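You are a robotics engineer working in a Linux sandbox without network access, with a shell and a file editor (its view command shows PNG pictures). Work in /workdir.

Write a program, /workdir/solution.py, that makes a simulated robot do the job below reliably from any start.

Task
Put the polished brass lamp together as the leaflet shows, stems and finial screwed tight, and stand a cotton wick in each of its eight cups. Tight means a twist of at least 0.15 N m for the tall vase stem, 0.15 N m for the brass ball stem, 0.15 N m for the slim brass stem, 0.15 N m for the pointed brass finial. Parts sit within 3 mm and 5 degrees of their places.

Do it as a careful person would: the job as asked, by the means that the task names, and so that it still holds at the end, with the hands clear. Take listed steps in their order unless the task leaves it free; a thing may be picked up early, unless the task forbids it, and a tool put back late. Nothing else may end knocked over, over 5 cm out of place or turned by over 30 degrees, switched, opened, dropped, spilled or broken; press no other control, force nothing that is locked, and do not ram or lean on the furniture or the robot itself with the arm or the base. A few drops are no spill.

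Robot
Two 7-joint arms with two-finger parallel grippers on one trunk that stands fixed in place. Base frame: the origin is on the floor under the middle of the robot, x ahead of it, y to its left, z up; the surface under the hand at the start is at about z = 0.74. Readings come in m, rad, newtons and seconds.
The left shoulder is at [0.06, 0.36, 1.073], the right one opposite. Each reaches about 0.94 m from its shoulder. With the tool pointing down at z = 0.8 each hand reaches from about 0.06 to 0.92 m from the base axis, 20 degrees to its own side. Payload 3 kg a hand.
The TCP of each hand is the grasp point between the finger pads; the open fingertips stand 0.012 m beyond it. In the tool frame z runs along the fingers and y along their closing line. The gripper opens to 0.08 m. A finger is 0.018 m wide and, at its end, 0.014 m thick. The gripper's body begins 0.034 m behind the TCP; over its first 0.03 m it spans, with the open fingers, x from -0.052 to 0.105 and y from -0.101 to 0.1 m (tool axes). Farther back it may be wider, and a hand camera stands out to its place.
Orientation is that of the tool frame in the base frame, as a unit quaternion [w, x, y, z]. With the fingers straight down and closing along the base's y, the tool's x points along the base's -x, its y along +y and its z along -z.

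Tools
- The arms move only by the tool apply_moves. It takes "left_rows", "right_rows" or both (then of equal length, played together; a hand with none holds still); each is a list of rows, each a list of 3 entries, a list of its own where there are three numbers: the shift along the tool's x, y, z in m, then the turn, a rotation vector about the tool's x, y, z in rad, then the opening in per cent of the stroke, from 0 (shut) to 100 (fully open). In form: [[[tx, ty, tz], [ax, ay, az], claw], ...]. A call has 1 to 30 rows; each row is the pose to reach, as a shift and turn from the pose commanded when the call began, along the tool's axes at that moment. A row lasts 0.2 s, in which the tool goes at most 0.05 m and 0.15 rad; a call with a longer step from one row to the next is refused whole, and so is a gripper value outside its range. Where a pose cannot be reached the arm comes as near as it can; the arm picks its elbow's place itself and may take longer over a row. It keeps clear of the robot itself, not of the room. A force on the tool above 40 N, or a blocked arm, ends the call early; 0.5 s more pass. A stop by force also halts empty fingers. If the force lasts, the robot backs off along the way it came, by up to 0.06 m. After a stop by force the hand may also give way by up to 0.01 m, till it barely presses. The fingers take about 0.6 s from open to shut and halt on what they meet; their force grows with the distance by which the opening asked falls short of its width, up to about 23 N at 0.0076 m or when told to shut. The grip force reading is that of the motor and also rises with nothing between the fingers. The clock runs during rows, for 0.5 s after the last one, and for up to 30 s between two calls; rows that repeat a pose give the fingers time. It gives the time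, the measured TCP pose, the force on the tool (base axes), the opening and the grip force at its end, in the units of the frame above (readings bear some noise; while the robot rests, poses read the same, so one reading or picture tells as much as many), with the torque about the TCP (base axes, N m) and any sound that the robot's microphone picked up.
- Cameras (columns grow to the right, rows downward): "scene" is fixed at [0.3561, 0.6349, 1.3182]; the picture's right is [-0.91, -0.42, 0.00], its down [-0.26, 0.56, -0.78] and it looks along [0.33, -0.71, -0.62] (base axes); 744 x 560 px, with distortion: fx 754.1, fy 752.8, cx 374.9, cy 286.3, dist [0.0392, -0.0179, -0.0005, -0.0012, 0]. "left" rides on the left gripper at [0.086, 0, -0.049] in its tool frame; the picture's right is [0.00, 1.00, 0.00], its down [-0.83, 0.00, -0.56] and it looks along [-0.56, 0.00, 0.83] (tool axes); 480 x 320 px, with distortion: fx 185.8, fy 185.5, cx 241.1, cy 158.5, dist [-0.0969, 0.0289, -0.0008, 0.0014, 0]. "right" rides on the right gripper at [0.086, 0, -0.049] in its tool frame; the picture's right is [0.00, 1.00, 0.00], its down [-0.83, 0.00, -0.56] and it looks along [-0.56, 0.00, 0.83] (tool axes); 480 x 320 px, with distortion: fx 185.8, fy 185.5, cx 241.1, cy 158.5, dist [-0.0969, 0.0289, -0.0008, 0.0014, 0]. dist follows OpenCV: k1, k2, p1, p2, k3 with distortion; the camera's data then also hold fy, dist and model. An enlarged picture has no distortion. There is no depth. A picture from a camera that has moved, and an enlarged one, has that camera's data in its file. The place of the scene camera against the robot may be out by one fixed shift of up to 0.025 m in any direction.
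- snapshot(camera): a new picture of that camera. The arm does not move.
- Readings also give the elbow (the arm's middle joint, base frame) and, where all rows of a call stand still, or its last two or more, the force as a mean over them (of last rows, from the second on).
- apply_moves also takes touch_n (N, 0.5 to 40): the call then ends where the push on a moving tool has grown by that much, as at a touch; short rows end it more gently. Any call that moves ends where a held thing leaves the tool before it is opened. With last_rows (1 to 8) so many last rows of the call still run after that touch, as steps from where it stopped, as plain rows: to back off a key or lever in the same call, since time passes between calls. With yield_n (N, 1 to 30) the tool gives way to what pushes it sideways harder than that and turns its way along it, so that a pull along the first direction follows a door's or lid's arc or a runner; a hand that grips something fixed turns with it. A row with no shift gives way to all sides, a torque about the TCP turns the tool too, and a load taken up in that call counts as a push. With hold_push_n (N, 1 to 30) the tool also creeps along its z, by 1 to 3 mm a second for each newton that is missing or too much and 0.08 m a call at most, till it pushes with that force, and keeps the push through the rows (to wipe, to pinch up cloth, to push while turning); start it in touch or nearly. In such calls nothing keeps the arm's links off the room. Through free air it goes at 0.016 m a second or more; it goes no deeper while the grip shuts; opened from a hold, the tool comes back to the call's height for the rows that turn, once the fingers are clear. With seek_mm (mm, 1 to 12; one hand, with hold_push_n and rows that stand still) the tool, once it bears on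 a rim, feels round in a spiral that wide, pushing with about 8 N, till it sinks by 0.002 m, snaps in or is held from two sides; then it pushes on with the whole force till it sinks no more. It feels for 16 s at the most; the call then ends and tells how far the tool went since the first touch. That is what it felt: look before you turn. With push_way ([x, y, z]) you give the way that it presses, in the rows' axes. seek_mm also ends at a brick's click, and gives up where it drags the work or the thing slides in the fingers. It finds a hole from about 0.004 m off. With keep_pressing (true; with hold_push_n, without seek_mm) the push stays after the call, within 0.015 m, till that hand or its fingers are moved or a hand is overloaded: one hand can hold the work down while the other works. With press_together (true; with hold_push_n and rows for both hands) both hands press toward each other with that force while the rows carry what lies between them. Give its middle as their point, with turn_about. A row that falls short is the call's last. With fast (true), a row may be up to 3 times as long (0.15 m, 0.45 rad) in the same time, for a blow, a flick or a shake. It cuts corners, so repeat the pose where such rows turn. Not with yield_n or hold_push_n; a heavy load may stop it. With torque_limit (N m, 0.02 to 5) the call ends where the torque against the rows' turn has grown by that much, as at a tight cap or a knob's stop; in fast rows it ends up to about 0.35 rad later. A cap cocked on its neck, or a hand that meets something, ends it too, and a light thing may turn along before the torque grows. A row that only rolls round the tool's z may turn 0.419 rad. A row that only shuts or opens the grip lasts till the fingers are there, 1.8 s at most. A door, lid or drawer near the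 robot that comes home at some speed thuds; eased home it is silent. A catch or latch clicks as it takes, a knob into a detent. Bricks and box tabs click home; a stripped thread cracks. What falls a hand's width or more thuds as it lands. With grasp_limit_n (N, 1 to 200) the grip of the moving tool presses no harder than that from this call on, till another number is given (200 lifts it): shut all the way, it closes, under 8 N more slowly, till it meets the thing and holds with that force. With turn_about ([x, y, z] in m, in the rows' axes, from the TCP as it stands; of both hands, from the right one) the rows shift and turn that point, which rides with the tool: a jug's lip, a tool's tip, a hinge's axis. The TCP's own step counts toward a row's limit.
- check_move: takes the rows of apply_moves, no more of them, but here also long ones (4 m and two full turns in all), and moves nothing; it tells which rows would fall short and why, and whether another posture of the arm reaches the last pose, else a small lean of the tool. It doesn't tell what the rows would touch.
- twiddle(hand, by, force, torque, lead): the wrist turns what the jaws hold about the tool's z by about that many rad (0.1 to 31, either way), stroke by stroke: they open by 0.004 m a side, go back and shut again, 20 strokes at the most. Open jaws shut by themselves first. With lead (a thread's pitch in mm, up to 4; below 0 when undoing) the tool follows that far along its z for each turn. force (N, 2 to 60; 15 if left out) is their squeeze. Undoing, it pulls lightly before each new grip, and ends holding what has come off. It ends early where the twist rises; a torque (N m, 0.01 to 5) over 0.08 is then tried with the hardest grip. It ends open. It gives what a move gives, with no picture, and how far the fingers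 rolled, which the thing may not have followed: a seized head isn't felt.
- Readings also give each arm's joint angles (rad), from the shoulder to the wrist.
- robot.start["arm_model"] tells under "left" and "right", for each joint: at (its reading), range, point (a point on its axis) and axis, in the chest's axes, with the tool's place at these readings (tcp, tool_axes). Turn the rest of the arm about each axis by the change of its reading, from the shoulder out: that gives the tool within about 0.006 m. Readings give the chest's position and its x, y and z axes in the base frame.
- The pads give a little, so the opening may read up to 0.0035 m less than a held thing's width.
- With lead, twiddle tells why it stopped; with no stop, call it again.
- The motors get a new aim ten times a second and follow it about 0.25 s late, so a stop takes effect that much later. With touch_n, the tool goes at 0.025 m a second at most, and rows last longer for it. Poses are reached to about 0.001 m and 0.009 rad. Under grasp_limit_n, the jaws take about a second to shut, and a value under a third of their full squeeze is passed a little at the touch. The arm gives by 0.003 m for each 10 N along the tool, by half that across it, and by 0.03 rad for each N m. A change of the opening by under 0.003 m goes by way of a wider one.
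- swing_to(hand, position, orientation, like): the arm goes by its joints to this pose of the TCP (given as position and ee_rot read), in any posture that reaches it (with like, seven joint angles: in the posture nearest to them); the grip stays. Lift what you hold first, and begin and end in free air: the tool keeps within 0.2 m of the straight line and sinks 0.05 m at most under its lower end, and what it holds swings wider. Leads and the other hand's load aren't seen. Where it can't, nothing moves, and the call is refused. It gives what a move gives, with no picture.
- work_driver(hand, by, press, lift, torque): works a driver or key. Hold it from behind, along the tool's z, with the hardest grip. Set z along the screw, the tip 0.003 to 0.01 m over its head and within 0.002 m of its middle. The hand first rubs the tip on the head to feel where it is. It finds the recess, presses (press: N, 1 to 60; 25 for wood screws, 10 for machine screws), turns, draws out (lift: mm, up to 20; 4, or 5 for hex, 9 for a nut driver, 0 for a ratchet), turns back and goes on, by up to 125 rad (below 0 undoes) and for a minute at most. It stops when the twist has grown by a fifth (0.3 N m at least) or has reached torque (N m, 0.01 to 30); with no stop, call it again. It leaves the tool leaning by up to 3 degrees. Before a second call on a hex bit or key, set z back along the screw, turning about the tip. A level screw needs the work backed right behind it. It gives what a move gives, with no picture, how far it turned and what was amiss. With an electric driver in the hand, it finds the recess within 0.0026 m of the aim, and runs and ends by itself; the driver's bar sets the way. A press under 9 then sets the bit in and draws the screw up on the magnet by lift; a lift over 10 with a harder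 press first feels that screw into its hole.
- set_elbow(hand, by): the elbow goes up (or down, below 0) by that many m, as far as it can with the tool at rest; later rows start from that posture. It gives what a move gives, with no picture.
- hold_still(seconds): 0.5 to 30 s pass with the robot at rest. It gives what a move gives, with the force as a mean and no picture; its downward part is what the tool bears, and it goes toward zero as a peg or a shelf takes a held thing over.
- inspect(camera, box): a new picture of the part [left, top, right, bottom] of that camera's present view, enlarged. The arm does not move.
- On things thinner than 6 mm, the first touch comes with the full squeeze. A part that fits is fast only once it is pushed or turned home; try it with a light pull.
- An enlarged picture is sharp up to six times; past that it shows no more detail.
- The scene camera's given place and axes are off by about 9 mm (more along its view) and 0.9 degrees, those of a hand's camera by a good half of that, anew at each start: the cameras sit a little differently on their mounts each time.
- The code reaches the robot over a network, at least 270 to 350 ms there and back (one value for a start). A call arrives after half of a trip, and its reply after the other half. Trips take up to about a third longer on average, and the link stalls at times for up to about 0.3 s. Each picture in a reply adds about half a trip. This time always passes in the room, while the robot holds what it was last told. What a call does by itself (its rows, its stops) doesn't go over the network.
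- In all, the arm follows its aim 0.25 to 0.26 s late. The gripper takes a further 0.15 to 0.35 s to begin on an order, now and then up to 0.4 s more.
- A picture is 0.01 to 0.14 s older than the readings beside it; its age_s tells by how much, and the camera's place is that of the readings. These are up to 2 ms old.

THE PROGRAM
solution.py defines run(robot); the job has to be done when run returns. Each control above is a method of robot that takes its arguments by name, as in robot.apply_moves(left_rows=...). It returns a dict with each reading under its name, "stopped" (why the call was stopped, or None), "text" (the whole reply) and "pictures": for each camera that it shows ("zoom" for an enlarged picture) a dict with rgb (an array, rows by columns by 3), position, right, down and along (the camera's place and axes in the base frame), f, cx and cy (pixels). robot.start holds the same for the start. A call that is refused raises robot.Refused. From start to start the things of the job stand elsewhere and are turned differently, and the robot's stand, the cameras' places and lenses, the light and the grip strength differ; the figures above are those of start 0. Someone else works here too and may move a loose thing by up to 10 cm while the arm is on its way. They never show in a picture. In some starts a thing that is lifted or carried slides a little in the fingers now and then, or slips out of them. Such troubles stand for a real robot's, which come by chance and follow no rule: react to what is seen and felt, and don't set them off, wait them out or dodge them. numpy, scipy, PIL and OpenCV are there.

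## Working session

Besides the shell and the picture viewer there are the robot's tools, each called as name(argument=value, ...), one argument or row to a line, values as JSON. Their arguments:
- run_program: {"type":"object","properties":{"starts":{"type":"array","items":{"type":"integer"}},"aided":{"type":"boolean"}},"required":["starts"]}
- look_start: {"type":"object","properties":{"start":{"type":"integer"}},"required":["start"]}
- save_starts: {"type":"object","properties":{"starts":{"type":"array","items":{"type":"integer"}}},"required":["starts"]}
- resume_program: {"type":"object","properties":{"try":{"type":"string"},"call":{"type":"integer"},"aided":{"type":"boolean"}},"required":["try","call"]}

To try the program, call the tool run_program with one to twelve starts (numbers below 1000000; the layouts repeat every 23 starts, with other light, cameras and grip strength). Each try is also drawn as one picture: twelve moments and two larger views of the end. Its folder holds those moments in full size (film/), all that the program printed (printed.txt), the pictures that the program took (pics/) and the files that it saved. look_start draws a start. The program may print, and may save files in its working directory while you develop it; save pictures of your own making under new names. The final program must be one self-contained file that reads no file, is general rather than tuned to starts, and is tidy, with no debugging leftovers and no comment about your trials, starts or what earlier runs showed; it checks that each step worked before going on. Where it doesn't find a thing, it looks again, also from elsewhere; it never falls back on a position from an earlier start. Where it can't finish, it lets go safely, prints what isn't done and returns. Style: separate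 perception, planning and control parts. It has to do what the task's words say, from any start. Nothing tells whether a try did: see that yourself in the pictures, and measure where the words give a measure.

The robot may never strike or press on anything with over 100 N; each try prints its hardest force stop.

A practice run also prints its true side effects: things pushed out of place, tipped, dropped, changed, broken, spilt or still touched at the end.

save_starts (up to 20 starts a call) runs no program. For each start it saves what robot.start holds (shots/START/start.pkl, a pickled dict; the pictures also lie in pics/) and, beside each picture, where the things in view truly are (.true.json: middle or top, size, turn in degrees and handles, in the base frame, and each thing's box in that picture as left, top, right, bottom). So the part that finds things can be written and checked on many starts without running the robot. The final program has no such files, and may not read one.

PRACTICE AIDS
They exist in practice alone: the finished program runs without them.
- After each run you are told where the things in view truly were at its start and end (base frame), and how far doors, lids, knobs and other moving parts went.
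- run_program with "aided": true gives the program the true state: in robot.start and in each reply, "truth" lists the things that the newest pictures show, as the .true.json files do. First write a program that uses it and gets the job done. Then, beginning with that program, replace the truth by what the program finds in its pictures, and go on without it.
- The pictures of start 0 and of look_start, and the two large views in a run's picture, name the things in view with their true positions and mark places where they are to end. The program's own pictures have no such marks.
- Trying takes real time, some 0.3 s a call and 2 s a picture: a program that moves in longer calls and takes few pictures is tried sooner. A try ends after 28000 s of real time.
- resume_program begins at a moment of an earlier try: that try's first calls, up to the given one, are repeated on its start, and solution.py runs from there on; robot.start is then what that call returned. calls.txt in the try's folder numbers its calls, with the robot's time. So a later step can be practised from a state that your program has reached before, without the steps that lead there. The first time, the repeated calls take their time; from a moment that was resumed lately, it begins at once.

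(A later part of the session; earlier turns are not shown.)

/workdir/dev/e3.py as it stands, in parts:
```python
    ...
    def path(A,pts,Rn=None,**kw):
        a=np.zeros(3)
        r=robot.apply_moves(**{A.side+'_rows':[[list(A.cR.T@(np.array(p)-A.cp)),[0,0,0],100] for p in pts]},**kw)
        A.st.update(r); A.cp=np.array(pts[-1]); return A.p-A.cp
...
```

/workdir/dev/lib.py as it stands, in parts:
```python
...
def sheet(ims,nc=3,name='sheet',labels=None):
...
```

```bash
cd /workdir && cat src/s_job.py
```

```text
# --------------------------------------------------------------------------
# The job
# --------------------------------------------------------------------------


class Job:
    """Chooses the next step from what is known of the table, and deals with steps that go wrong."""

    PATIENCE = 30

    def __init__(self, robot):
        self.robot = robot
        readings = dict(robot.start)
        self.hands = {side: Hand(robot, side, readings) for side in SIDES}
        self.bench = Bench(Clutter())
        self.scout = Scout(self.hands, self.bench)
        self.origin = self.destination = None
        self.vetted, self.lost, self.unchecked = set(), [], []
        self.tries = Counter()

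    @property
    def foot(self):
        return self.bench.lamp.parts[0]

    @property
    def site(self):
        """Where the lamp is to be built."""
        return self.foot.pose.at if self.destination is None else self.destination

    @property
    def planned_lamp(self):
        return self.bench.lamp if self.destination is None else Lamp([Thing(FOOT, Pose(self.destination))])

    def worker(self, arm):
        return Worker(self.scout.call(arm), self.bench)

    def choose_site(self):
        """Choose where to build. Once a part is on the foot, the lamp stays where it is."""
        self.origin, site = self.foot.pose.at, self.bench.choose_site()
        movable = len(self.bench.lamp.parts) == 1 and self.tries[self.foot] < 4
        self.destination = site if movable and apart(site, self.origin) > 5 * MM else None
        self.vetted.clear()

    def shift(self, thing, grasp, target):
        note("SHIFT", thing, grasp.arm.side, grasp.hold.pitch, grasp.hold.width, grasp.cost, target.pose.at)
        self.tries[thing] += 1
        worker = self.worker(grasp.arm)
        worker.take(thing, grasp)
        worker.stand(target)

    def settle_foot(self):
        """Carry the foot to the site, or else build where it stands."""
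        bench, target = self.bench, self.bench.spot_for(self.foot, self.site)
        free = all(apart(thing.middle, self.site) > FOOT.radius + thing.part.radius + 4 * MM for thing in bench.loose)
        grasp = find_grasp(FOOT, bench.spot_of(self.foot), target) if free and self.tries[self.foot] < 4 else None
        if grasp:
            self.shift(self.foot, grasp, target)
        else:
            self.vetted.clear()
        self.origin, self.destination = self.foot.pose.at, None

    def shifts(self, thing, urgent):
        """The ways to try to get a thing to a handy place, the best first: what is moved, and how that is planned."""
        bench, lamp = self.bench, self.planned_lamp

        def elsewhere(moved, place):
            return apart(place, thing.middle) > (0.05 if moved is thing else 0.18)

        def handy(moved, place):
            return (moved is thing or elsewhere(moved, place)) and bench.handy(moved, lamp, place)

        def standing(moved, suits, give=0.0):
            return moved, partial(bench.plan_shift, moved, self.site, partial(suits, moved), give)

        def laying(give):
            return thing, partial(bench.plan_laying, thing, self.site, give)

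        yield standing(thing, handy)
        if thing.fallen:
            yield from (standing(thing, elsewhere), laying(0.0))
        blockers = [] if bench.ways_to_lift(thing)[1] else bench.blockers(thing)
        yield from (standing(other, handy) for other in blockers)
        if thing.fallen:
            yield from (laying(5 * MM), laying(0.01), standing(thing, elsewhere, 0.01), laying(0.016))
        else:
            yield from (standing(thing, handy, give) for give in (5 * MM, 0.01))
            yield from (standing(thing, elsewhere, give) for give in (0.0, 0.01, 0.016) if urgent)
        yield from (standing(other, elsewhere) for other in blockers if urgent or thing.fallen)

    def relocate(self, thing, urgent):
        """Move a thing toward a handy place, or first a neighbour that is in the way. Tells whether there was a way."""
        for moved, planner in self.shifts(thing, urgent):
            plan = planner() if self.tries[moved] < (10 if moved.fallen else 6) else None
            if plan:
                self.shift(moved, *plan)
                return True
        return False

    def vet(self, thing):
        """Move a thing now if it would be hard to take when its turn comes."""
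        spent = self.tries[thing] >= 3 and not thing.fallen
        if spent or self.bench.handy(thing, self.planned_lamp) or not self.relocate(thing, False):
            self.vetted.add(thing)

    def park(self, hand):
        """Stand what a hand holds on a free place, or else put it back."""
        bench, thing = self.bench, hand.load
        worker = self.worker(hand.arm)
        worker.check_hold()
        self.vetted.discard(thing)
        for place in bench.parking_places(thing, self.site, [hand.arm]):
            spot = bench.spot_for(thing, place)
            if footing(hand.arm, thing.part, spot, hand.held, hand.hold.gap)[1]:
                return worker.stand(spot)
        return worker.put_back()

    def add_part(self, part):
        bench = self.bench
        thing = next((thing for thing in bench.loose if thing.part is part), None)
        if thing is None:
            raise Hopeless(f"the {part.name} was not found")
        target = bench.seat_for(thing)
        grasp = None if thing.fallen else find_grasp(part, bench.spot_of(thing), target)
        if grasp:
            note("PART", thing, grasp.arm.side, grasp.cost)
            worker = self.worker(grasp.arm)
            worker.take(thing, grasp)
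            worker.mount(target)
        elif not self.relocate(thing, True):
            raise Hopeless(f"the {part.name} can't be got at")

    def set_anew(self, top):
        """Have the lamp's top part lifted off and put on again, if a hand can do that."""
        self.tries[top.part] += 1
        bench = self.bench
        bench.loose.append(bench.lamp.parts.pop())
        self.vetted.add(top)
        if find_grasp(top.part, bench.spot_of(top), bench.seat_for(top)) is None:
            bench.put_on(top, top.pose.yaw)

    def tighten(self, top):
        """Screw the lamp's top part tight. The dish under it may turn along, so that has to be looked at afterwards."""
        lamp = self.bench.lamp
        grasp = min(map(self.bench.screwing_grasp, ARMS.values()),
                    key=lambda grasp: grasp.cost + 3 * apart(self.hands[grasp.arm.side].aim.at, top.pose.at))
        self.tries[top.part] += 1
        self.unchecked = lamp.dishes + list(lamp.wicks) * (top.part is SLIM)
        if grasp.cost < np.inf:
            self.worker(grasp.arm).screw(grasp)

    def add_wick(self, dish, cup):
        """Fill a cup with the nearest wick that can be brought there. One that is astray in it is set right."""
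        bench, floor = self.bench, dish.floor_of(cup)
        wicks = sorted((thing for thing in bench.loose if thing.part is WICK),
                       key=lambda wick: np.linalg.norm(wick.middle - floor))
        wicks = [wick for wick in wicks[:1] if np.linalg.norm(wick.middle - floor) < 0.035] or wicks
        for wick in wicks:
            target = bench.cup_for(wick, dish, cup)
            grasp = None if wick.fallen else find_grasp(WICK, bench.spot_of(wick), target)
            if grasp:
                note("WICK", wick, grasp.arm.side, grasp.hold.pitch, grasp.cost)
                worker = self.worker(grasp.arm)
                worker.take(wick, grasp)
                self.tries[dish, cup] += 1
                worker.set_wick(target, dish, cup)
                if len(bench.lamp.wicks) == ALL_PARTS.count(WICK):
                    self.unchecked = bench.lamp.dishes + list(bench.lamp.wicks)
                if worker.wick_astray(dish, cup, 2 * MM):
                    self.redo(dish, cup)
                return
        if not any(self.relocate(wick, True) for wick in wicks):
            self.tries[dish, cup] = self.PATIENCE

    def redo(self, dish, cup):
        """Have a wick that is astray in its cup set anew, if a hand can get at it."""
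        bench, wick = self.bench, self.bench.lamp.wicks[dish, cup]
        if self.tries[dish, cup] < 3 and find_grasp(WICK, bench.spot_of(wick), bench.cup_for(wick, dish, cup)):
            bench.forget(wick)
            bench.loose.append(wick)
            self.vetted.add(wick)

    def check(self, item):
        """Look at a dish of the lamp, or at the wick in one of its cups."""
        lamp = self.bench.lamp
        if item in lamp.parts and not self.scout.confirm(item):
            raise Lost(item, "can't be made out")
        if item in lamp.wicks:
            wick, seen = lamp.wicks[item], False
            for hand in self.scout.visit(self.bench.vantages(wick, 3)):
                with suppress(Lost):
                    if not Worker(hand, self.bench).wick_astray(*item, 2.3 * MM):
                        return
                    seen = True
            if not seen:
                raise Lost(wick, "can't be made out in its cup")
            self.redo(*item)

    def step(self):
        """Take the next step. Tells whether there was one."""
        bench, lamp, top = self.bench, self.bench.lamp, self.bench.lamp.parts[-1]
        laden = [hand for hand in self.hands.values() if hand.load]
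        unvetted = [thing for thing in bench.loose if thing not in self.vetted]
        cups = [cup for cup in lamp.empty_cups if self.tries[cup] < 6]
        if self.lost:
            self.scout.find_again(self.lost.pop())
        elif laden:
            self.park(laden[0])
        elif self.origin is None or apart(self.foot.pose.at, self.origin) > 0.02:
            self.choose_site()
        elif unvetted:
            self.vet(min(unvetted, key=lambda thing: apart(thing.pose.at, self.site)))
        elif self.destination is not None:
            self.settle_foot()
        elif top.part.lead and top.part not in lamp.tight and self.tries[top.part] < 3:
            self.tighten(top)
        elif self.unchecked:
            self.check(self.unchecked.pop(0))
        elif cups:
            self.add_wick(*cups[0])
        elif top.part is DISH3 and abs(lamp.twist) > 0.055 and self.tries[DISH3] < 2:
            self.set_anew(top)
        elif lamp.next_part:
            self.add_part(lamp.next_part)
        else:
            return False
        return True

    def recover(self, trouble):
        """Back out of a step that went wrong."""
        note("TROUBLE", type(trouble).__name__, trouble)
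        if isinstance(trouble, Lost):
            self.lost.append(trouble.thing)
        for hand in self.hands.values():
            if hand.task and type(trouble) not in (Shifted, Lost):
                self.bench.shunned.append((hand.arm, hand.task))
            try:
                hand.withdraw()
            except Lost as slip:
                self.lost.append(slip.thing)

    def build(self):
        for _ in range(self.PATIENCE):
            try:
                while self.step():
                    pass
                return
            except Hopeless:
                raise
            except (Trouble, self.robot.Refused) as trouble:
                self.recover(trouble)
        raise Hopeless("too many steps went wrong")

    def stand_clear(self):
        """Put down what is still held, and take both hands away."""
        for hand in self.hands.values():
            with suppress(Trouble, self.robot.Refused):
                hand.withdraw()
                if hand.load:
                    self.park(hand)
            with suppress(Trouble, self.robot.Refused):
                hand.withdraw()
                self.scout.rest(hand)

    def undone(self):
        """List what is not done."""
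        lamp = self.bench.lamp
        faults = [f"the {part.name} is not on the lamp" for part in BRASS_PARTS[max(len(lamp.parts), 1):]]
        faults += [f"the {thing.part.name} is not known to be tight" for thing in lamp.parts
                   if thing.part.lead and thing.part not in lamp.tight]
        empty = ALL_PARTS.count(WICK) - len(lamp.wicks)
        return faults + [f"{empty} of the cups have no wick"] * (empty > 0)


def run(robot):
    job = Job(robot)
    try:
        job.scout.survey()
        job.build()
    except Exception as trouble:  # Whatever ends the job, the hands still have to let go safely.
        print(f"Stopped: {trouble}.")
    job.stand_clear()
    faults = job.undone()
    print(f"Not done: {'; '.join(faults)}." if faults else "The lamp is together and has a wick in each cup.")
```

```bash
cd /workdir && cat > dev/endpics.py <<'E'
import sys,glob,os,json,numpy as np
from PIL import Image,ImageDraw
run=sys.argv[1]; starts=sys.argv[2:]
ims=[]
for s in starts:
    d=f'/workdir/runs/{run}_start{s}'
    ps=sorted(glob.glob(d+'/pics/*.png'),key=lambda p:int(os.path.basename(p).split('_')[0]))
    z=[p for p in ps if 'zoom' in p]
    sel=[z[-1],z[-4],z[-7]]
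    f=sorted(glob.glob(d+'/film/*.png'))[-1]
    for p in sel+[f]:
        im=Image.open(p).convert('RGB'); im.thumbnail((400,300)); ImageDraw.Draw(im).text((3,3),f'{s} {os.path.basename(p)}',fill=(0,255,0)); ims.append(im)
S=Image.new('RGB',(1600,300*len(starts)))
for k,i in enumerate(ims): S.paste(i,(k%4*400,k//4*300))
S.save('/workdir/tmp/sheet.png')
E
python dev/endpics.py 027 20 21 22 93 95 99
```

```text
(no output)
```

View /workdir/tmp/sheet.png

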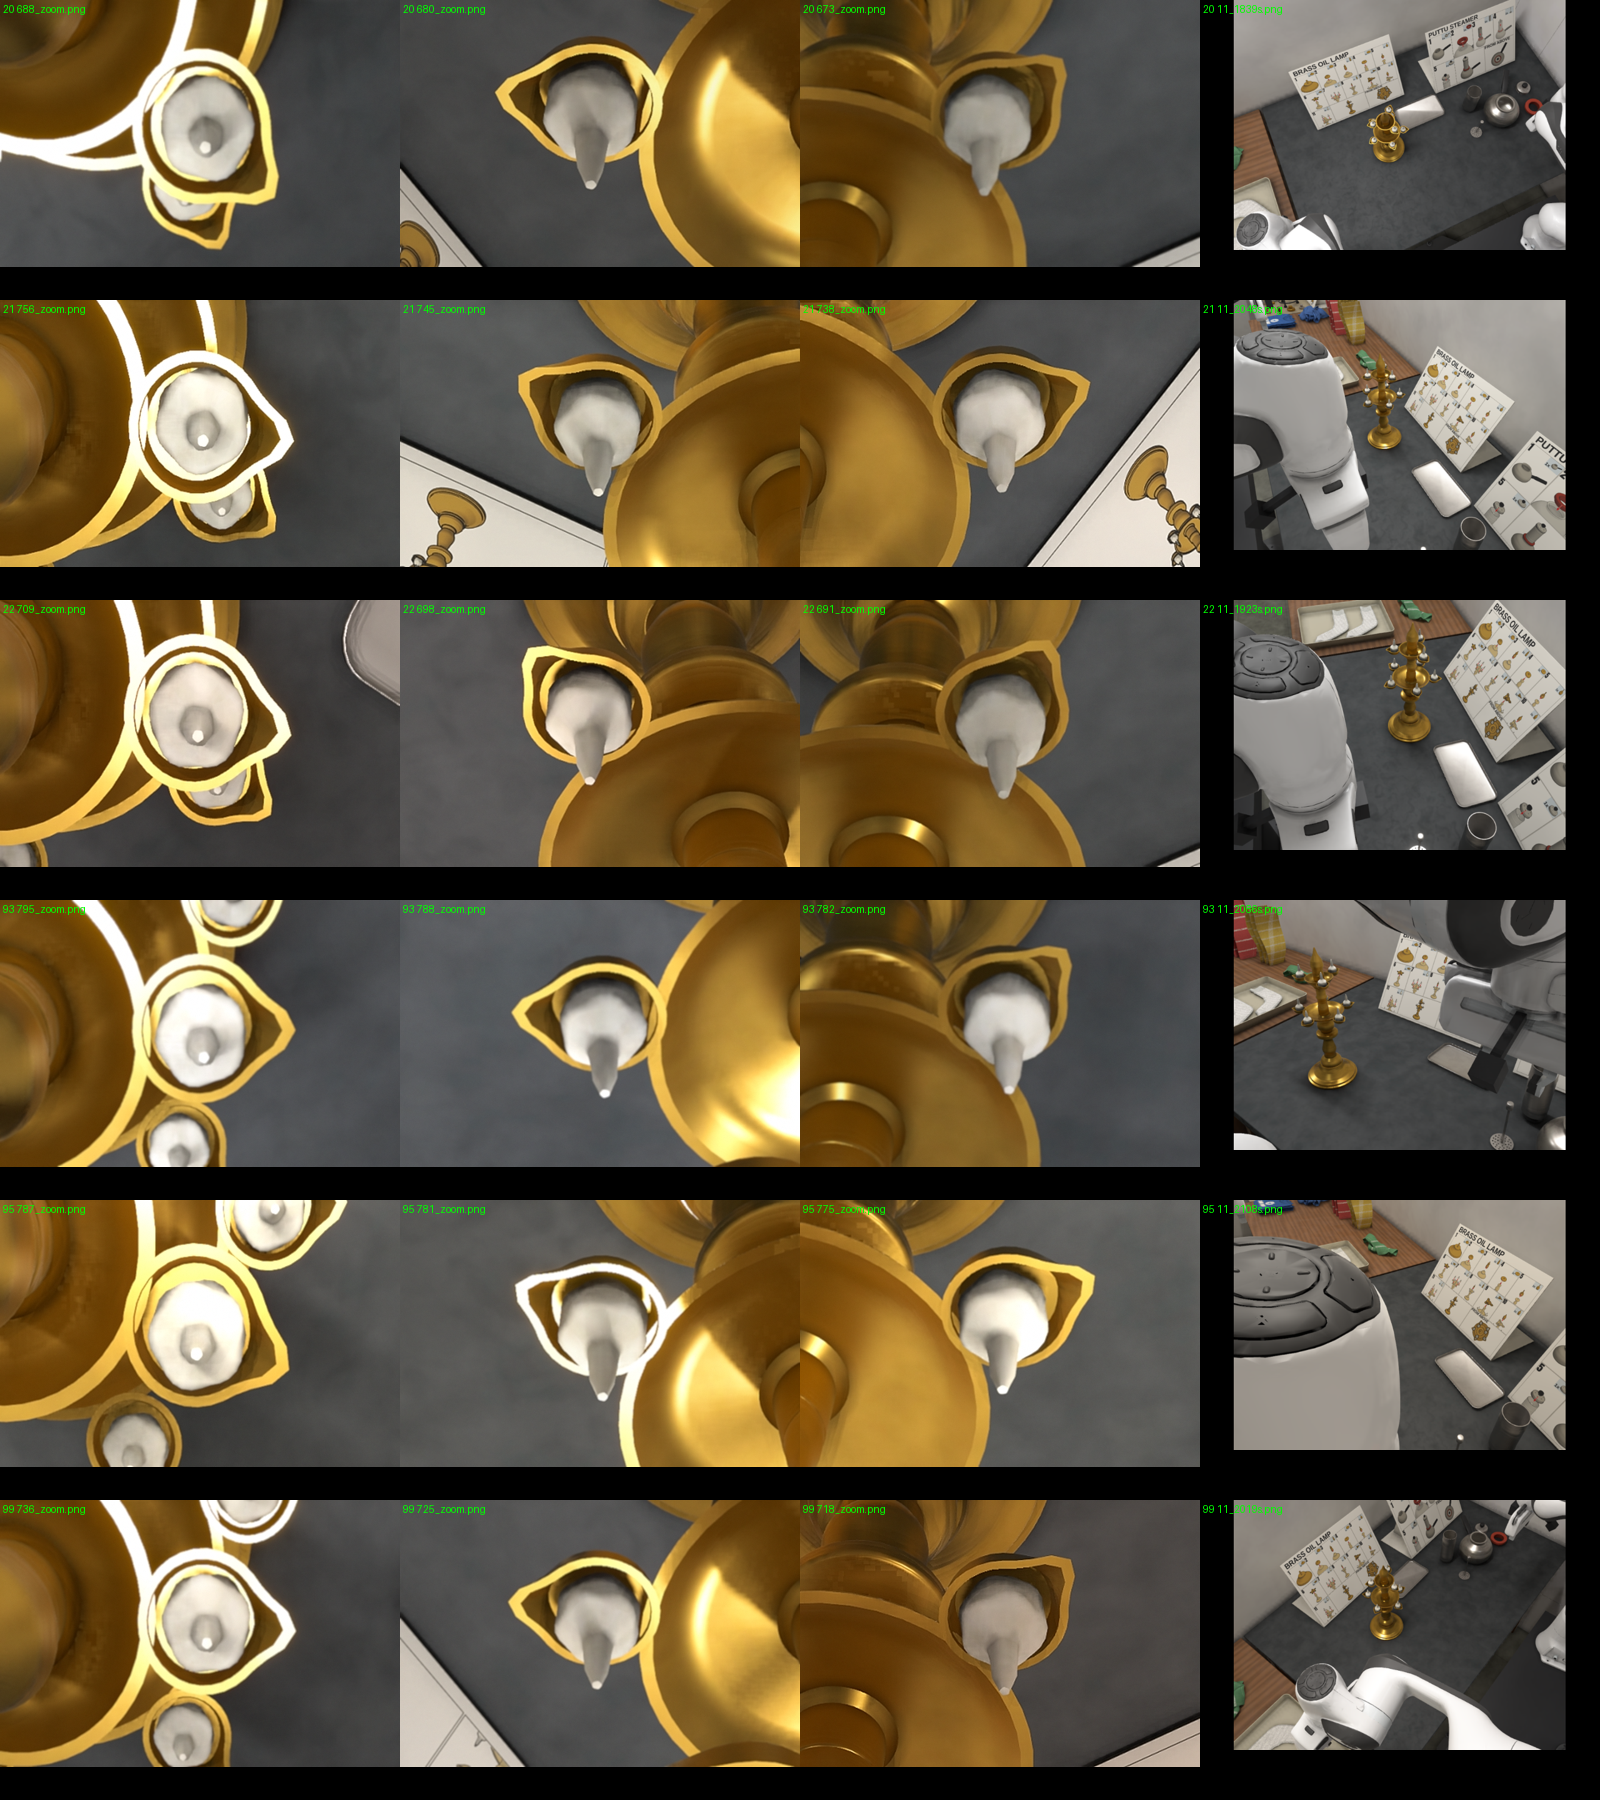

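```bash
cd /workdir && cat > dev/meas.py <<'E'
import numpy as np,sys
def meas(s,axis,y5,y3,wicks):
    out=[]
    for x,y,z in wicks:
        n,r,yaw=(5,.062,y5) if z<1 else (3,.045,y3)
        a=np.radians(yaw-90+360/n*np.arange(n)); c=np.array(axis)+r*np.c_[np.cos(a),np.sin(a)]
        d=np.linalg.norm(c-[x,y],axis=1); out.append((n,int(d.argmin()),round(d.min()*1e3,1)))
    print(s,'twist',(y3-y5+12)%24-12,'cups',len({o[:2] for o in out}),'offsets',[float(o[2]) for o in out])
if __name__=='__main__':
    meas(20,(.63,.041),51,50,[(.678,.001,.956),(.613,.098,.956),(.682,.073,.956),(.607,-.017,.956),(.664,.013,1.046),(.569,.044,.956),(.637,.085,1.046),(.588,.025,1.046)])
    meas(21,(.661,0),-74,144,[(.699,.049,.956),(.616,.004,1.046),(.626,.051,.956),(.688,.037,1.046),(.681,-.041,1.046),(.718,-.022,.956),(.601,-.016,.956),(.658,-.062,.956)])
    meas(22,(.631,.01),-4,140,[(.571,-.006,.956),(.627,-.051,.956),(.661,.044,1.046),(.587,.018,1.046),(.67,.057,.956),(.688,-.014,.956),(.598,.062,.956),(.647,-.033,1.046)])
    meas(93,(.52,.089),-149,91,[(.576,.064,.956),(.489,.143,.956),(.497,.049,1.046),(.514,.028,.956),(.497,.128,1.046),(.562,.134,.956),(.564,.09,1.046),(.46,.076,.956)])
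    meas(95,(.511,-.091),-111,129,[(.517,-.137,1.046),(.514,-.03,.956),(.472,-.141,.956),(.468,-.076,1.046),(.57,-.074,.956),(.453,-.069,.956),(.545,-.143,.956)])
    meas(99,(.631,-.009),-93,147,[(.615,.051,.956),(.656,.03,1.046),(.682,.025,.956),(.584,-.006,1.046),(.679,-.048,.956),(.609,-.066,.956),(.652,-.05,1.046),(.568,-.005,.956)])
E
python dev/meas.py
```

```text
20 twist -1 cups 8 offsets [1.0, 3.0, 1.8, 0.8, 1.0, 0.9, 0.9, 0.7]
21 twist 2 cups 8 offsets [0.2, 0.7, 0.5, 0.8, 1.7, 1.5, 1.2, 0.8]
22 twist 0 cups 8 offsets [1.0, 0.9, 1.2, 0.4, 1.0, 0.9, 0.6, 0.9]
93 twist 0 cups 8 offsets [1.3, 1.3, 1.3, 1.0, 0.5, 2.2, 1.0, 1.0]
95 twist 0 cups 7 offsets [1.9, 0.9, 1.8, 1.5, 1.3, 0.2, 0.2]
99 twist 0 cups 8 offsets [0.1, 1.4, 1.0, 2.2, 0.2, 0.9, 1.1, 1.3]
```

run_program(
  starts=[102,103,104,107,110,112],
)

```text
start 102: the program ran to its end; ended at 1979 s after 669 calls; force stops 0; side effects: none; picture: runs/028_start102/film.png
truly, at the start (base frame, m): brass lamp foot middle [0.678, -0.077, 0.778], turned 89.0 degrees; brass bell collar middle [0.434, -0.035, 0.75], turned -9.0 degrees; flat brass ring middle [0.472, -0.384, 0.747], turned -114.0 degrees; five-cup oil dish middle [0.677, 0.141, 0.754], turned 115.0 degrees; three-cup oil dish middle [0.444, 0.095, 0.754], turned -106.0 degrees; cotton wick middle [0.526, -0.222, 0.757], turned -66.0 degrees; cotton wick middle [0.552, 0.027, 0.757], turned -3.0 degrees; cotton wick middle [0.602, -0.277, 0.757], turned -24.0 degrees; cotton wick middle [0.756, -0.381, 0.761], turned 81.0 degrees; cotton wick middle [0.626, -0.228, 0.757], turned 173.0 degrees; cotton wick middle [0.518, -0.104, 0.757], turned -132.0 degrees; cotton wick middle [0.787, -0.171, 0.757], turned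 98.0 degrees; cotton wick middle [0.782, -0.023, 0.757], turned 35.0 degrees; tall vase stem middle [0.551, -0.281, 0.785], turned 165.0 degrees; brass ball stem middle [0.618, -0.403, 0.779], turned 165.0 degrees; slim brass stem middle [0.618, 0.287, 0.79], turned 170.0 degrees
truly, at the end (base frame, m): brass lamp foot middle [0.62, -0.028, 0.778], turned 89.0 degrees; brass bell collar middle [0.621, -0.029, 0.795], turned 9.0 degrees; flat brass ring middle [0.621, -0.028, 0.877], turned -85.0 degrees; five-cup oil dish middle [0.625, -0.024, 0.938], turned 129.0 degrees; three-cup oil dish middle [0.608, -0.028, 1.028], turned -88.0 degrees; cotton wick middle [0.559, -0.029, 0.956], turned -38.0 degrees; cotton wick middle [0.599, 0.031, 0.956], turned -3.0 degrees; cotton wick middle [0.672, -0.061, 0.956], turned 45.0 degrees; cotton wick middle [0.644, -0.065, 1.046], turned 41.0 degrees; cotton wick middle [0.606, -0.087, 0.956], turned 82.0 degrees; cotton wick middle [0.668, 0.012, 0.956], turned -114.0 degrees; cotton wick middle [0.641, 0.012, 1.046], turned 135.0 degrees; tall vase stem middle [0.62, -0.028, 0.85], turned 162.0 degrees; brass ball stem middle [0.62, -0.028, 0.923], turned -102.0 degrees; slim brass stem middle [0.62, -0.028, 1.002], turned 134.0 degrees; pointed brass finial middle [0.62, -0.028, 1.074], turned 55.0 degrees
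The lamp is together and has a wick in each cup.

start 103: the program ran to its end; ended at 2033 s after 700 calls; force stops 0; side effects: none; picture: runs/028_start103/film.png
truly, at the start (base frame, m): brass lamp foot middle [0.709, 0.105, 0.778], turned -19.0 degrees; brass bell collar middle [0.535, 0.065, 0.75], turned 7.0 degrees; flat brass ring middle [0.412, -0.179, 0.747], turned 142.0 degrees; five-cup oil dish middle [0.821, 0.311, 0.754], turned 76.0 degrees; three-cup oil dish middle [0.401, 0.217, 0.754], turned -68.0 degrees; cotton wick middle [0.629, -0.106, 0.757], turned 63.0 degrees; cotton wick middle [0.525, -0.06, 0.757], turned 91.0 degrees; cotton wick middle [0.691, -0.403, 0.757], turned 127.0 degrees; cotton wick middle [0.629, -0.246, 0.757], turned -134.0 degrees; cotton wick middle [0.72, -0.249, 0.761], turned -59.0 degrees; cotton wick middle [0.666, -0.02, 0.757], turned -121.0 degrees; cotton wick middle [0.843, -0.319, 0.757], turned -30.0 degrees; cotton wick middle [0.719, -0.296, 0.761], turned 167.0 degrees; tall vase stem middle [0.416, -0.1, 0.785], turned -101.0 degrees; brass ball stem middle [0.472, -0.347, 0.779], turned -97.0 degrees; slim brass stem middle [0.538, 0.2, 0.79], turned -165.0 degrees
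truly, at the end (base frame, m): brass lamp foot middle [0.599, 0.071, 0.778], turned -52.0 degrees; brass bell collar middle [0.599, 0.07, 0.795], turned 6.0 degrees; flat brass ring middle [0.6, 0.071, 0.877], turned 153.0 degrees; five-cup oil dish middle [0.604, 0.068, 0.938], turned 56.0 degrees; three-cup oil dish middle [0.588, 0.069, 1.028], turned -87.0 degrees; cotton wick middle [0.578, 0.129, 0.956], turned 51.0 degrees; cotton wick middle [0.647, 0.109, 0.956], turned 101.0 degrees; cotton wick middle [0.625, 0.032, 1.046], turned 169.0 degrees; cotton wick middle [0.582, 0.012, 0.956], turned -125.0 degrees; cotton wick middle [0.65, 0.037, 0.956], turned 28.0 degrees; cotton wick middle [0.538, 0.069, 0.956], turned -172.0 degrees; cotton wick middle [0.554, 0.068, 1.046], turned 153.0 degrees; cotton wick middle [0.62, 0.11, 1.046], turned -123.0 degrees; tall vase stem middle [0.599, 0.071, 0.85], turned -105.0 degrees; brass ball stem middle [0.599, 0.071, 0.923], turned -61.0 degrees; slim brass stem middle [0.599, 0.071, 1.002], turned -123.0 degrees
The lamp is together and has a wick in each cup.

start 104: the program ran to its end; ended at 1987 s after 670 calls; force stops 0; side effects: none; picture: runs/028_start104/film.png
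truly, at the start (base frame, m): brass lamp foot middle [0.708, -0.014, 0.778], turned -29.0 degrees; brass bell collar middle [0.463, 0.055, 0.75], turned 128.0 degrees; flat brass ring middle [0.459, -0.19, 0.747], turned -103.0 degrees; five-cup oil dish middle [0.701, 0.169, 0.754], turned -89.0 degrees; three-cup oil dish middle [0.494, 0.282, 0.754], turned 101.0 degrees; cotton wick middle [0.587, -0.272, 0.757], turned -126.0 degrees; cotton wick middle [0.587, -0.056, 0.757], turned 150.0 degrees; cotton wick middle [0.798, -0.158, 0.757], turned 1.0 degrees; cotton wick middle [0.55, -0.224, 0.757], turned 127.0 degrees; cotton wick middle [0.546, -0.009, 0.757], turned -136.0 degrees; cotton wick middle [0.755, -0.161, 0.761], turned 122.0 degrees; cotton wick middle [0.715, -0.328, 0.761], turned -40.0 degrees; cotton wick middle [0.511, -0.311, 0.757], turned -134.0 degrees; tall vase stem middle [0.619, -0.215, 0.785], turned -118.0 degrees; brass ball stem middle [0.546, -0.13, 0.779], turned -34.0 degrees; slim brass stem middle [0.856, 0.277, 0.79], turned 159.0 degrees
truly, at the end (base frame, m): brass lamp foot middle [0.649, 0.001, 0.778], turned -37.0 degrees; brass bell collar middle [0.65, 0.001, 0.795], turned 151.0 degrees; flat brass ring middle [0.649, 0.001, 0.877], turned -105.0 degrees; five-cup oil dish middle [0.646, 0.006, 0.938], turned -144.0 degrees; three-cup oil dish middle [0.66, -0.003, 1.028], turned 71.0 degrees; cotton wick middle [0.65, -0.06, 0.956], turned -96.0 degrees; cotton wick middle [0.614, 0.051, 0.956], turned -179.0 degrees; cotton wick middle [0.692, -0.014, 1.046], turned -33.0 degrees; cotton wick middle [0.592, -0.017, 0.956], turned 157.0 degrees; cotton wick middle [0.709, -0.018, 0.956], turned 122.0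 degrees; cotton wick middle [0.615, -0.031, 1.046], turned 46.0 degrees; tall vase stem middle [0.649, 0.001, 0.85], turned -119.0 degrees; brass ball stem middle [0.649, 0.001, 0.923], turned -49.0 degrees; slim brass stem middle [0.649, 0.001, 1.002], turned 92.0 degrees; long-stemmed strainer middle [0.534, -0.437, 0.801], turned 90.0 degrees; steamer tube middle [0.654, -0.462, 0.817], turned 90.0 degrees
The lamp is together and has a wick in each cup.

start 107: the program ran to its end; ended at 2224 s after 764 calls; force stops 0; side effects: none; picture: runs/028_start107/film.png
truly, at the start (base frame, m): brass lamp foot middle [0.687, 0.0, 0.778], turned 2.0 degrees; brass bell collar middle [0.6, 0.163, 0.75], turned 177.0 degrees; flat brass ring middle [0.502, -0.159, 0.747], turned 39.0 degrees; five-cup oil dish middle [0.688, 0.295, 0.754], turned 178.0 degrees; three-cup oil dish middle [0.461, 0.193, 0.754], turned -139.0 degrees; cotton wick middle [0.535, -0.08, 0.757], turned 111.0 degrees; cotton wick middle [0.61, -0.303, 0.757], turned -37.0 degrees; cotton wick middle [0.626, -0.164, 0.757], turned -158.0 degrees; cotton wick middle [0.533, 0.028, 0.757], turned 64.0 degrees; cotton wick middle [0.649, -0.394, 0.757], turned -13.0 degrees; cotton wick middle [0.695, -0.395, 0.757], turned 107.0 degrees; cotton wick middle [0.588, -0.028, 0.757], turned -91.0 degrees; cotton wick middle [0.752, -0.104, 0.757], turned 116.0 degrees; tall vase stem middle [0.551, -0.294, 0.785], turned -132.0 degrees; brass ball stem middle [0.413, -0.189, 0.779], turned 81.0 degrees; slim brass stem middle [0.885, 0.248, 0.79], turned -39.0 degrees
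truly, at the end (base frame, m): brass lamp foot middle [0.619, 0.04, 0.778], turned -2.0 degrees; brass bell collar middle [0.619, 0.041, 0.795], turned 161.0 degrees; flat brass ring middle [0.619, 0.04, 0.877], turned 139.0 degrees; five-cup oil dish middle [0.617, 0.046, 0.938], turned -161.0 degrees; three-cup oil dish middle [0.616, 0.051, 1.028], turned -164.0 degrees; cotton wick middle [0.598, 0.1, 0.956], turned 79.0 degrees; cotton wick middle [0.663, 0.029, 1.046], turned -31.0 degrees; cotton wick middle [0.602, -0.018, 0.956], turned 158.0 degrees; cotton wick middle [0.558, 0.04, 0.956], turned 92.0 degrees; cotton wick middle [0.606, 0.083, 1.046], turned 179.0 degrees; cotton wick middle [0.586, 0.008, 1.046], turned -142.0 degrees; cotton wick middle [0.67, 0.007, 0.956], turned -164.0 degrees; cotton wick middle [0.667, 0.079, 0.956], turned 24.0 degrees; tall vase stem middle [0.619, 0.04, 0.85], turned -120.0 degrees; brass ball stem middle [0.619, 0.04, 0.923], turned 72.0 degrees; slim brass stem middle [0.619, 0.04, 1.002], turned -126.0 degrees
The lamp is together and has a wick in each cup.

start 110: the program ran to its end; ended at 2163 s after 737 calls; force stops 0; side effects: none; picture: runs/028_start110/film.png
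truly, at the start (base frame, m): brass lamp foot middle [0.638, 0.091, 0.778], turned 90.0 degrees; brass bell collar middle [0.472, 0.394, 0.75], turned 59.0 degrees; flat brass ring middle [0.521, -0.198, 0.747], turned 146.0 degrees; five-cup oil dish middle [0.699, 0.262, 0.754], turned -95.0 degrees; three-cup oil dish middle [0.704, 0.436, 0.754], turned -108.0 degrees; cotton wick middle [0.532, 0.132, 0.757], turned -132.0 degrees; cotton wick middle [0.56, -0.047, 0.757], turned 9.0 degrees; cotton wick middle [0.538, 0.043, 0.757], turned 12.0 degrees; cotton wick middle [0.593, -0.199, 0.757], turned -123.0 degrees; cotton wick middle [0.713, -0.347, 0.757], turned 78.0 degrees; cotton wick middle [0.63, -0.042, 0.757], turned -146.0 degrees; cotton wick middle [0.738, 0.127, 0.757], turned -96.0 degrees; cotton wick middle [0.649, -0.196, 0.757], turned -21.0 degrees; tall vase stem middle [0.761, 0.019, 0.785], turned -20.0 degrees; brass ball stem middle [0.616, -0.136, 0.779], turned 108.0 degrees; slim brass stem middle [0.933, 0.365, 0.79], turned -31.0 degrees
truly, at the end (base frame, m): brass lamp foot middle [0.511, 0.09, 0.778], turned 88.0 degrees; brass bell collar middle [0.511, 0.09, 0.795], turned 28.0 degrees; flat brass ring middle [0.511, 0.09, 0.877], turned 167.0 degrees; five-cup oil dish middle [0.504, 0.09, 0.938], turned -87.0 degrees; three-cup oil dish middle [0.507, 0.101, 1.028], turned -159.0 degrees; cotton wick middle [0.559, 0.129, 0.956], turned -177.0 degrees; cotton wick middle [0.494, 0.031, 0.956], turned 51.0 degrees; cotton wick middle [0.562, 0.057, 0.956], turned -73.0 degrees; cotton wick middle [0.483, 0.056, 1.046], turned 95.0 degrees; cotton wick middle [0.449, 0.088, 0.956], turned -117.0 degrees; cotton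 wick middle [0.496, 0.133, 1.046], turned 71.0 degrees; tall vase stem middle [0.511, 0.09, 0.85], turned -34.0 degrees; pointed brass finial middle [0.511, 0.09, 1.074], turned 76.0 degrees; long-stemmed strainer middle [0.534, -0.337, 0.801], turned 90.0 degrees; round-bellied steamer pot middle [0.609, -0.491, 0.795], turned -90.0 degrees; steamer tube middle [0.654, -0.362, 0.817], turned 90.0 degrees
The lamp is together and has a wick in each cup.

start 112: the program ran to its end; ended at 1826 s after 613 calls; force stops 0; side effects: none; picture: runs/028_start112/film.png
truly, at the start (base frame, m): brass lamp foot middle [0.664, 0.067, 0.778], turned 163.0 degrees; brass bell collar middle [0.517, 0.303, 0.75], turned 77.0 degrees; flat brass ring middle [0.574, -0.065, 0.747], turned 85.0 degrees; five-cup oil dish middle [0.724, 0.256, 0.754], turned 77.0 degrees; three-cup oil dish middle [0.811, 0.425, 0.754], turned 83.0 degrees; cotton wick middle [0.438, -0.157, 0.757], turned 32.0 degrees; cotton wick middle [0.415, -0.022, 0.757], turned -60.0 degrees; cotton wick middle [0.488, 0.034, 0.757], turned -177.0 degrees; cotton wick middle [0.732, -0.165, 0.761], turned -132.0 degrees; cotton wick middle [0.845, -0.183, 0.757], turned 57.0 degrees; cotton wick middle [0.791, -0.015, 0.757], turned -33.0 degrees; cotton wick middle [0.396, -0.186, 0.757], turned -83.0 degrees; cotton wick middle [0.5, -0.283, 0.757], turned -24.0 degrees; tall vase stem middle [0.386, 0.044, 0.785], turned 179.0 degrees; brass ball stem middle [0.592, -0.208, 0.779], turned 22.0 degrees; slim brass stem middle [0.572, 0.439, 0.79], turned -172.0 degrees
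truly, at the end (base frame, m): brass lamp foot middle [0.63, 0.029, 0.778], turned 159.0 degrees; brass bell collar middle [0.63, 0.029, 0.795], turned 52.0 degrees; flat brass ring middle [0.63, 0.03, 0.877], turned 75.0 degrees; five-cup oil dish middle [0.635, 0.026, 0.938], turned 58.0 degrees; three-cup oil dish middle [0.64, 0.023, 1.028], turned 57.0 degrees; cotton wick middle [0.677, 0.068, 0.956], turned -176.0 degrees; cotton wick middle [0.615, -0.03, 0.956], turned -90.0 degrees; cotton wick middle [0.683, -0.004, 0.956], turned 28.0 degrees; cotton wick middle [0.569, 0.025, 0.956], turned -72.0 degrees; cotton wick middle [0.59, 0.008, 1.046], turned 96.0 degrees; tall vase stem middle [0.63, 0.029, 0.85], turned 170.0 degrees; brass ball stem middle [0.63, 0.029, 0.923], turned 11.0 degrees; slim brass stem middle [0.63, 0.029, 1.002], turned 135.0 degrees; pointed brass finial middle [0.63, 0.029, 1.074], turned -66.0 degrees; long-stemmed strainer middle [0.534, -0.337, 0.801], turned 90.0 degrees; round-bellied steamer pot middle [0.609, -0.491, 0.795], turned -90.0 degrees
The lamp is together and has a wick in each cup.
```

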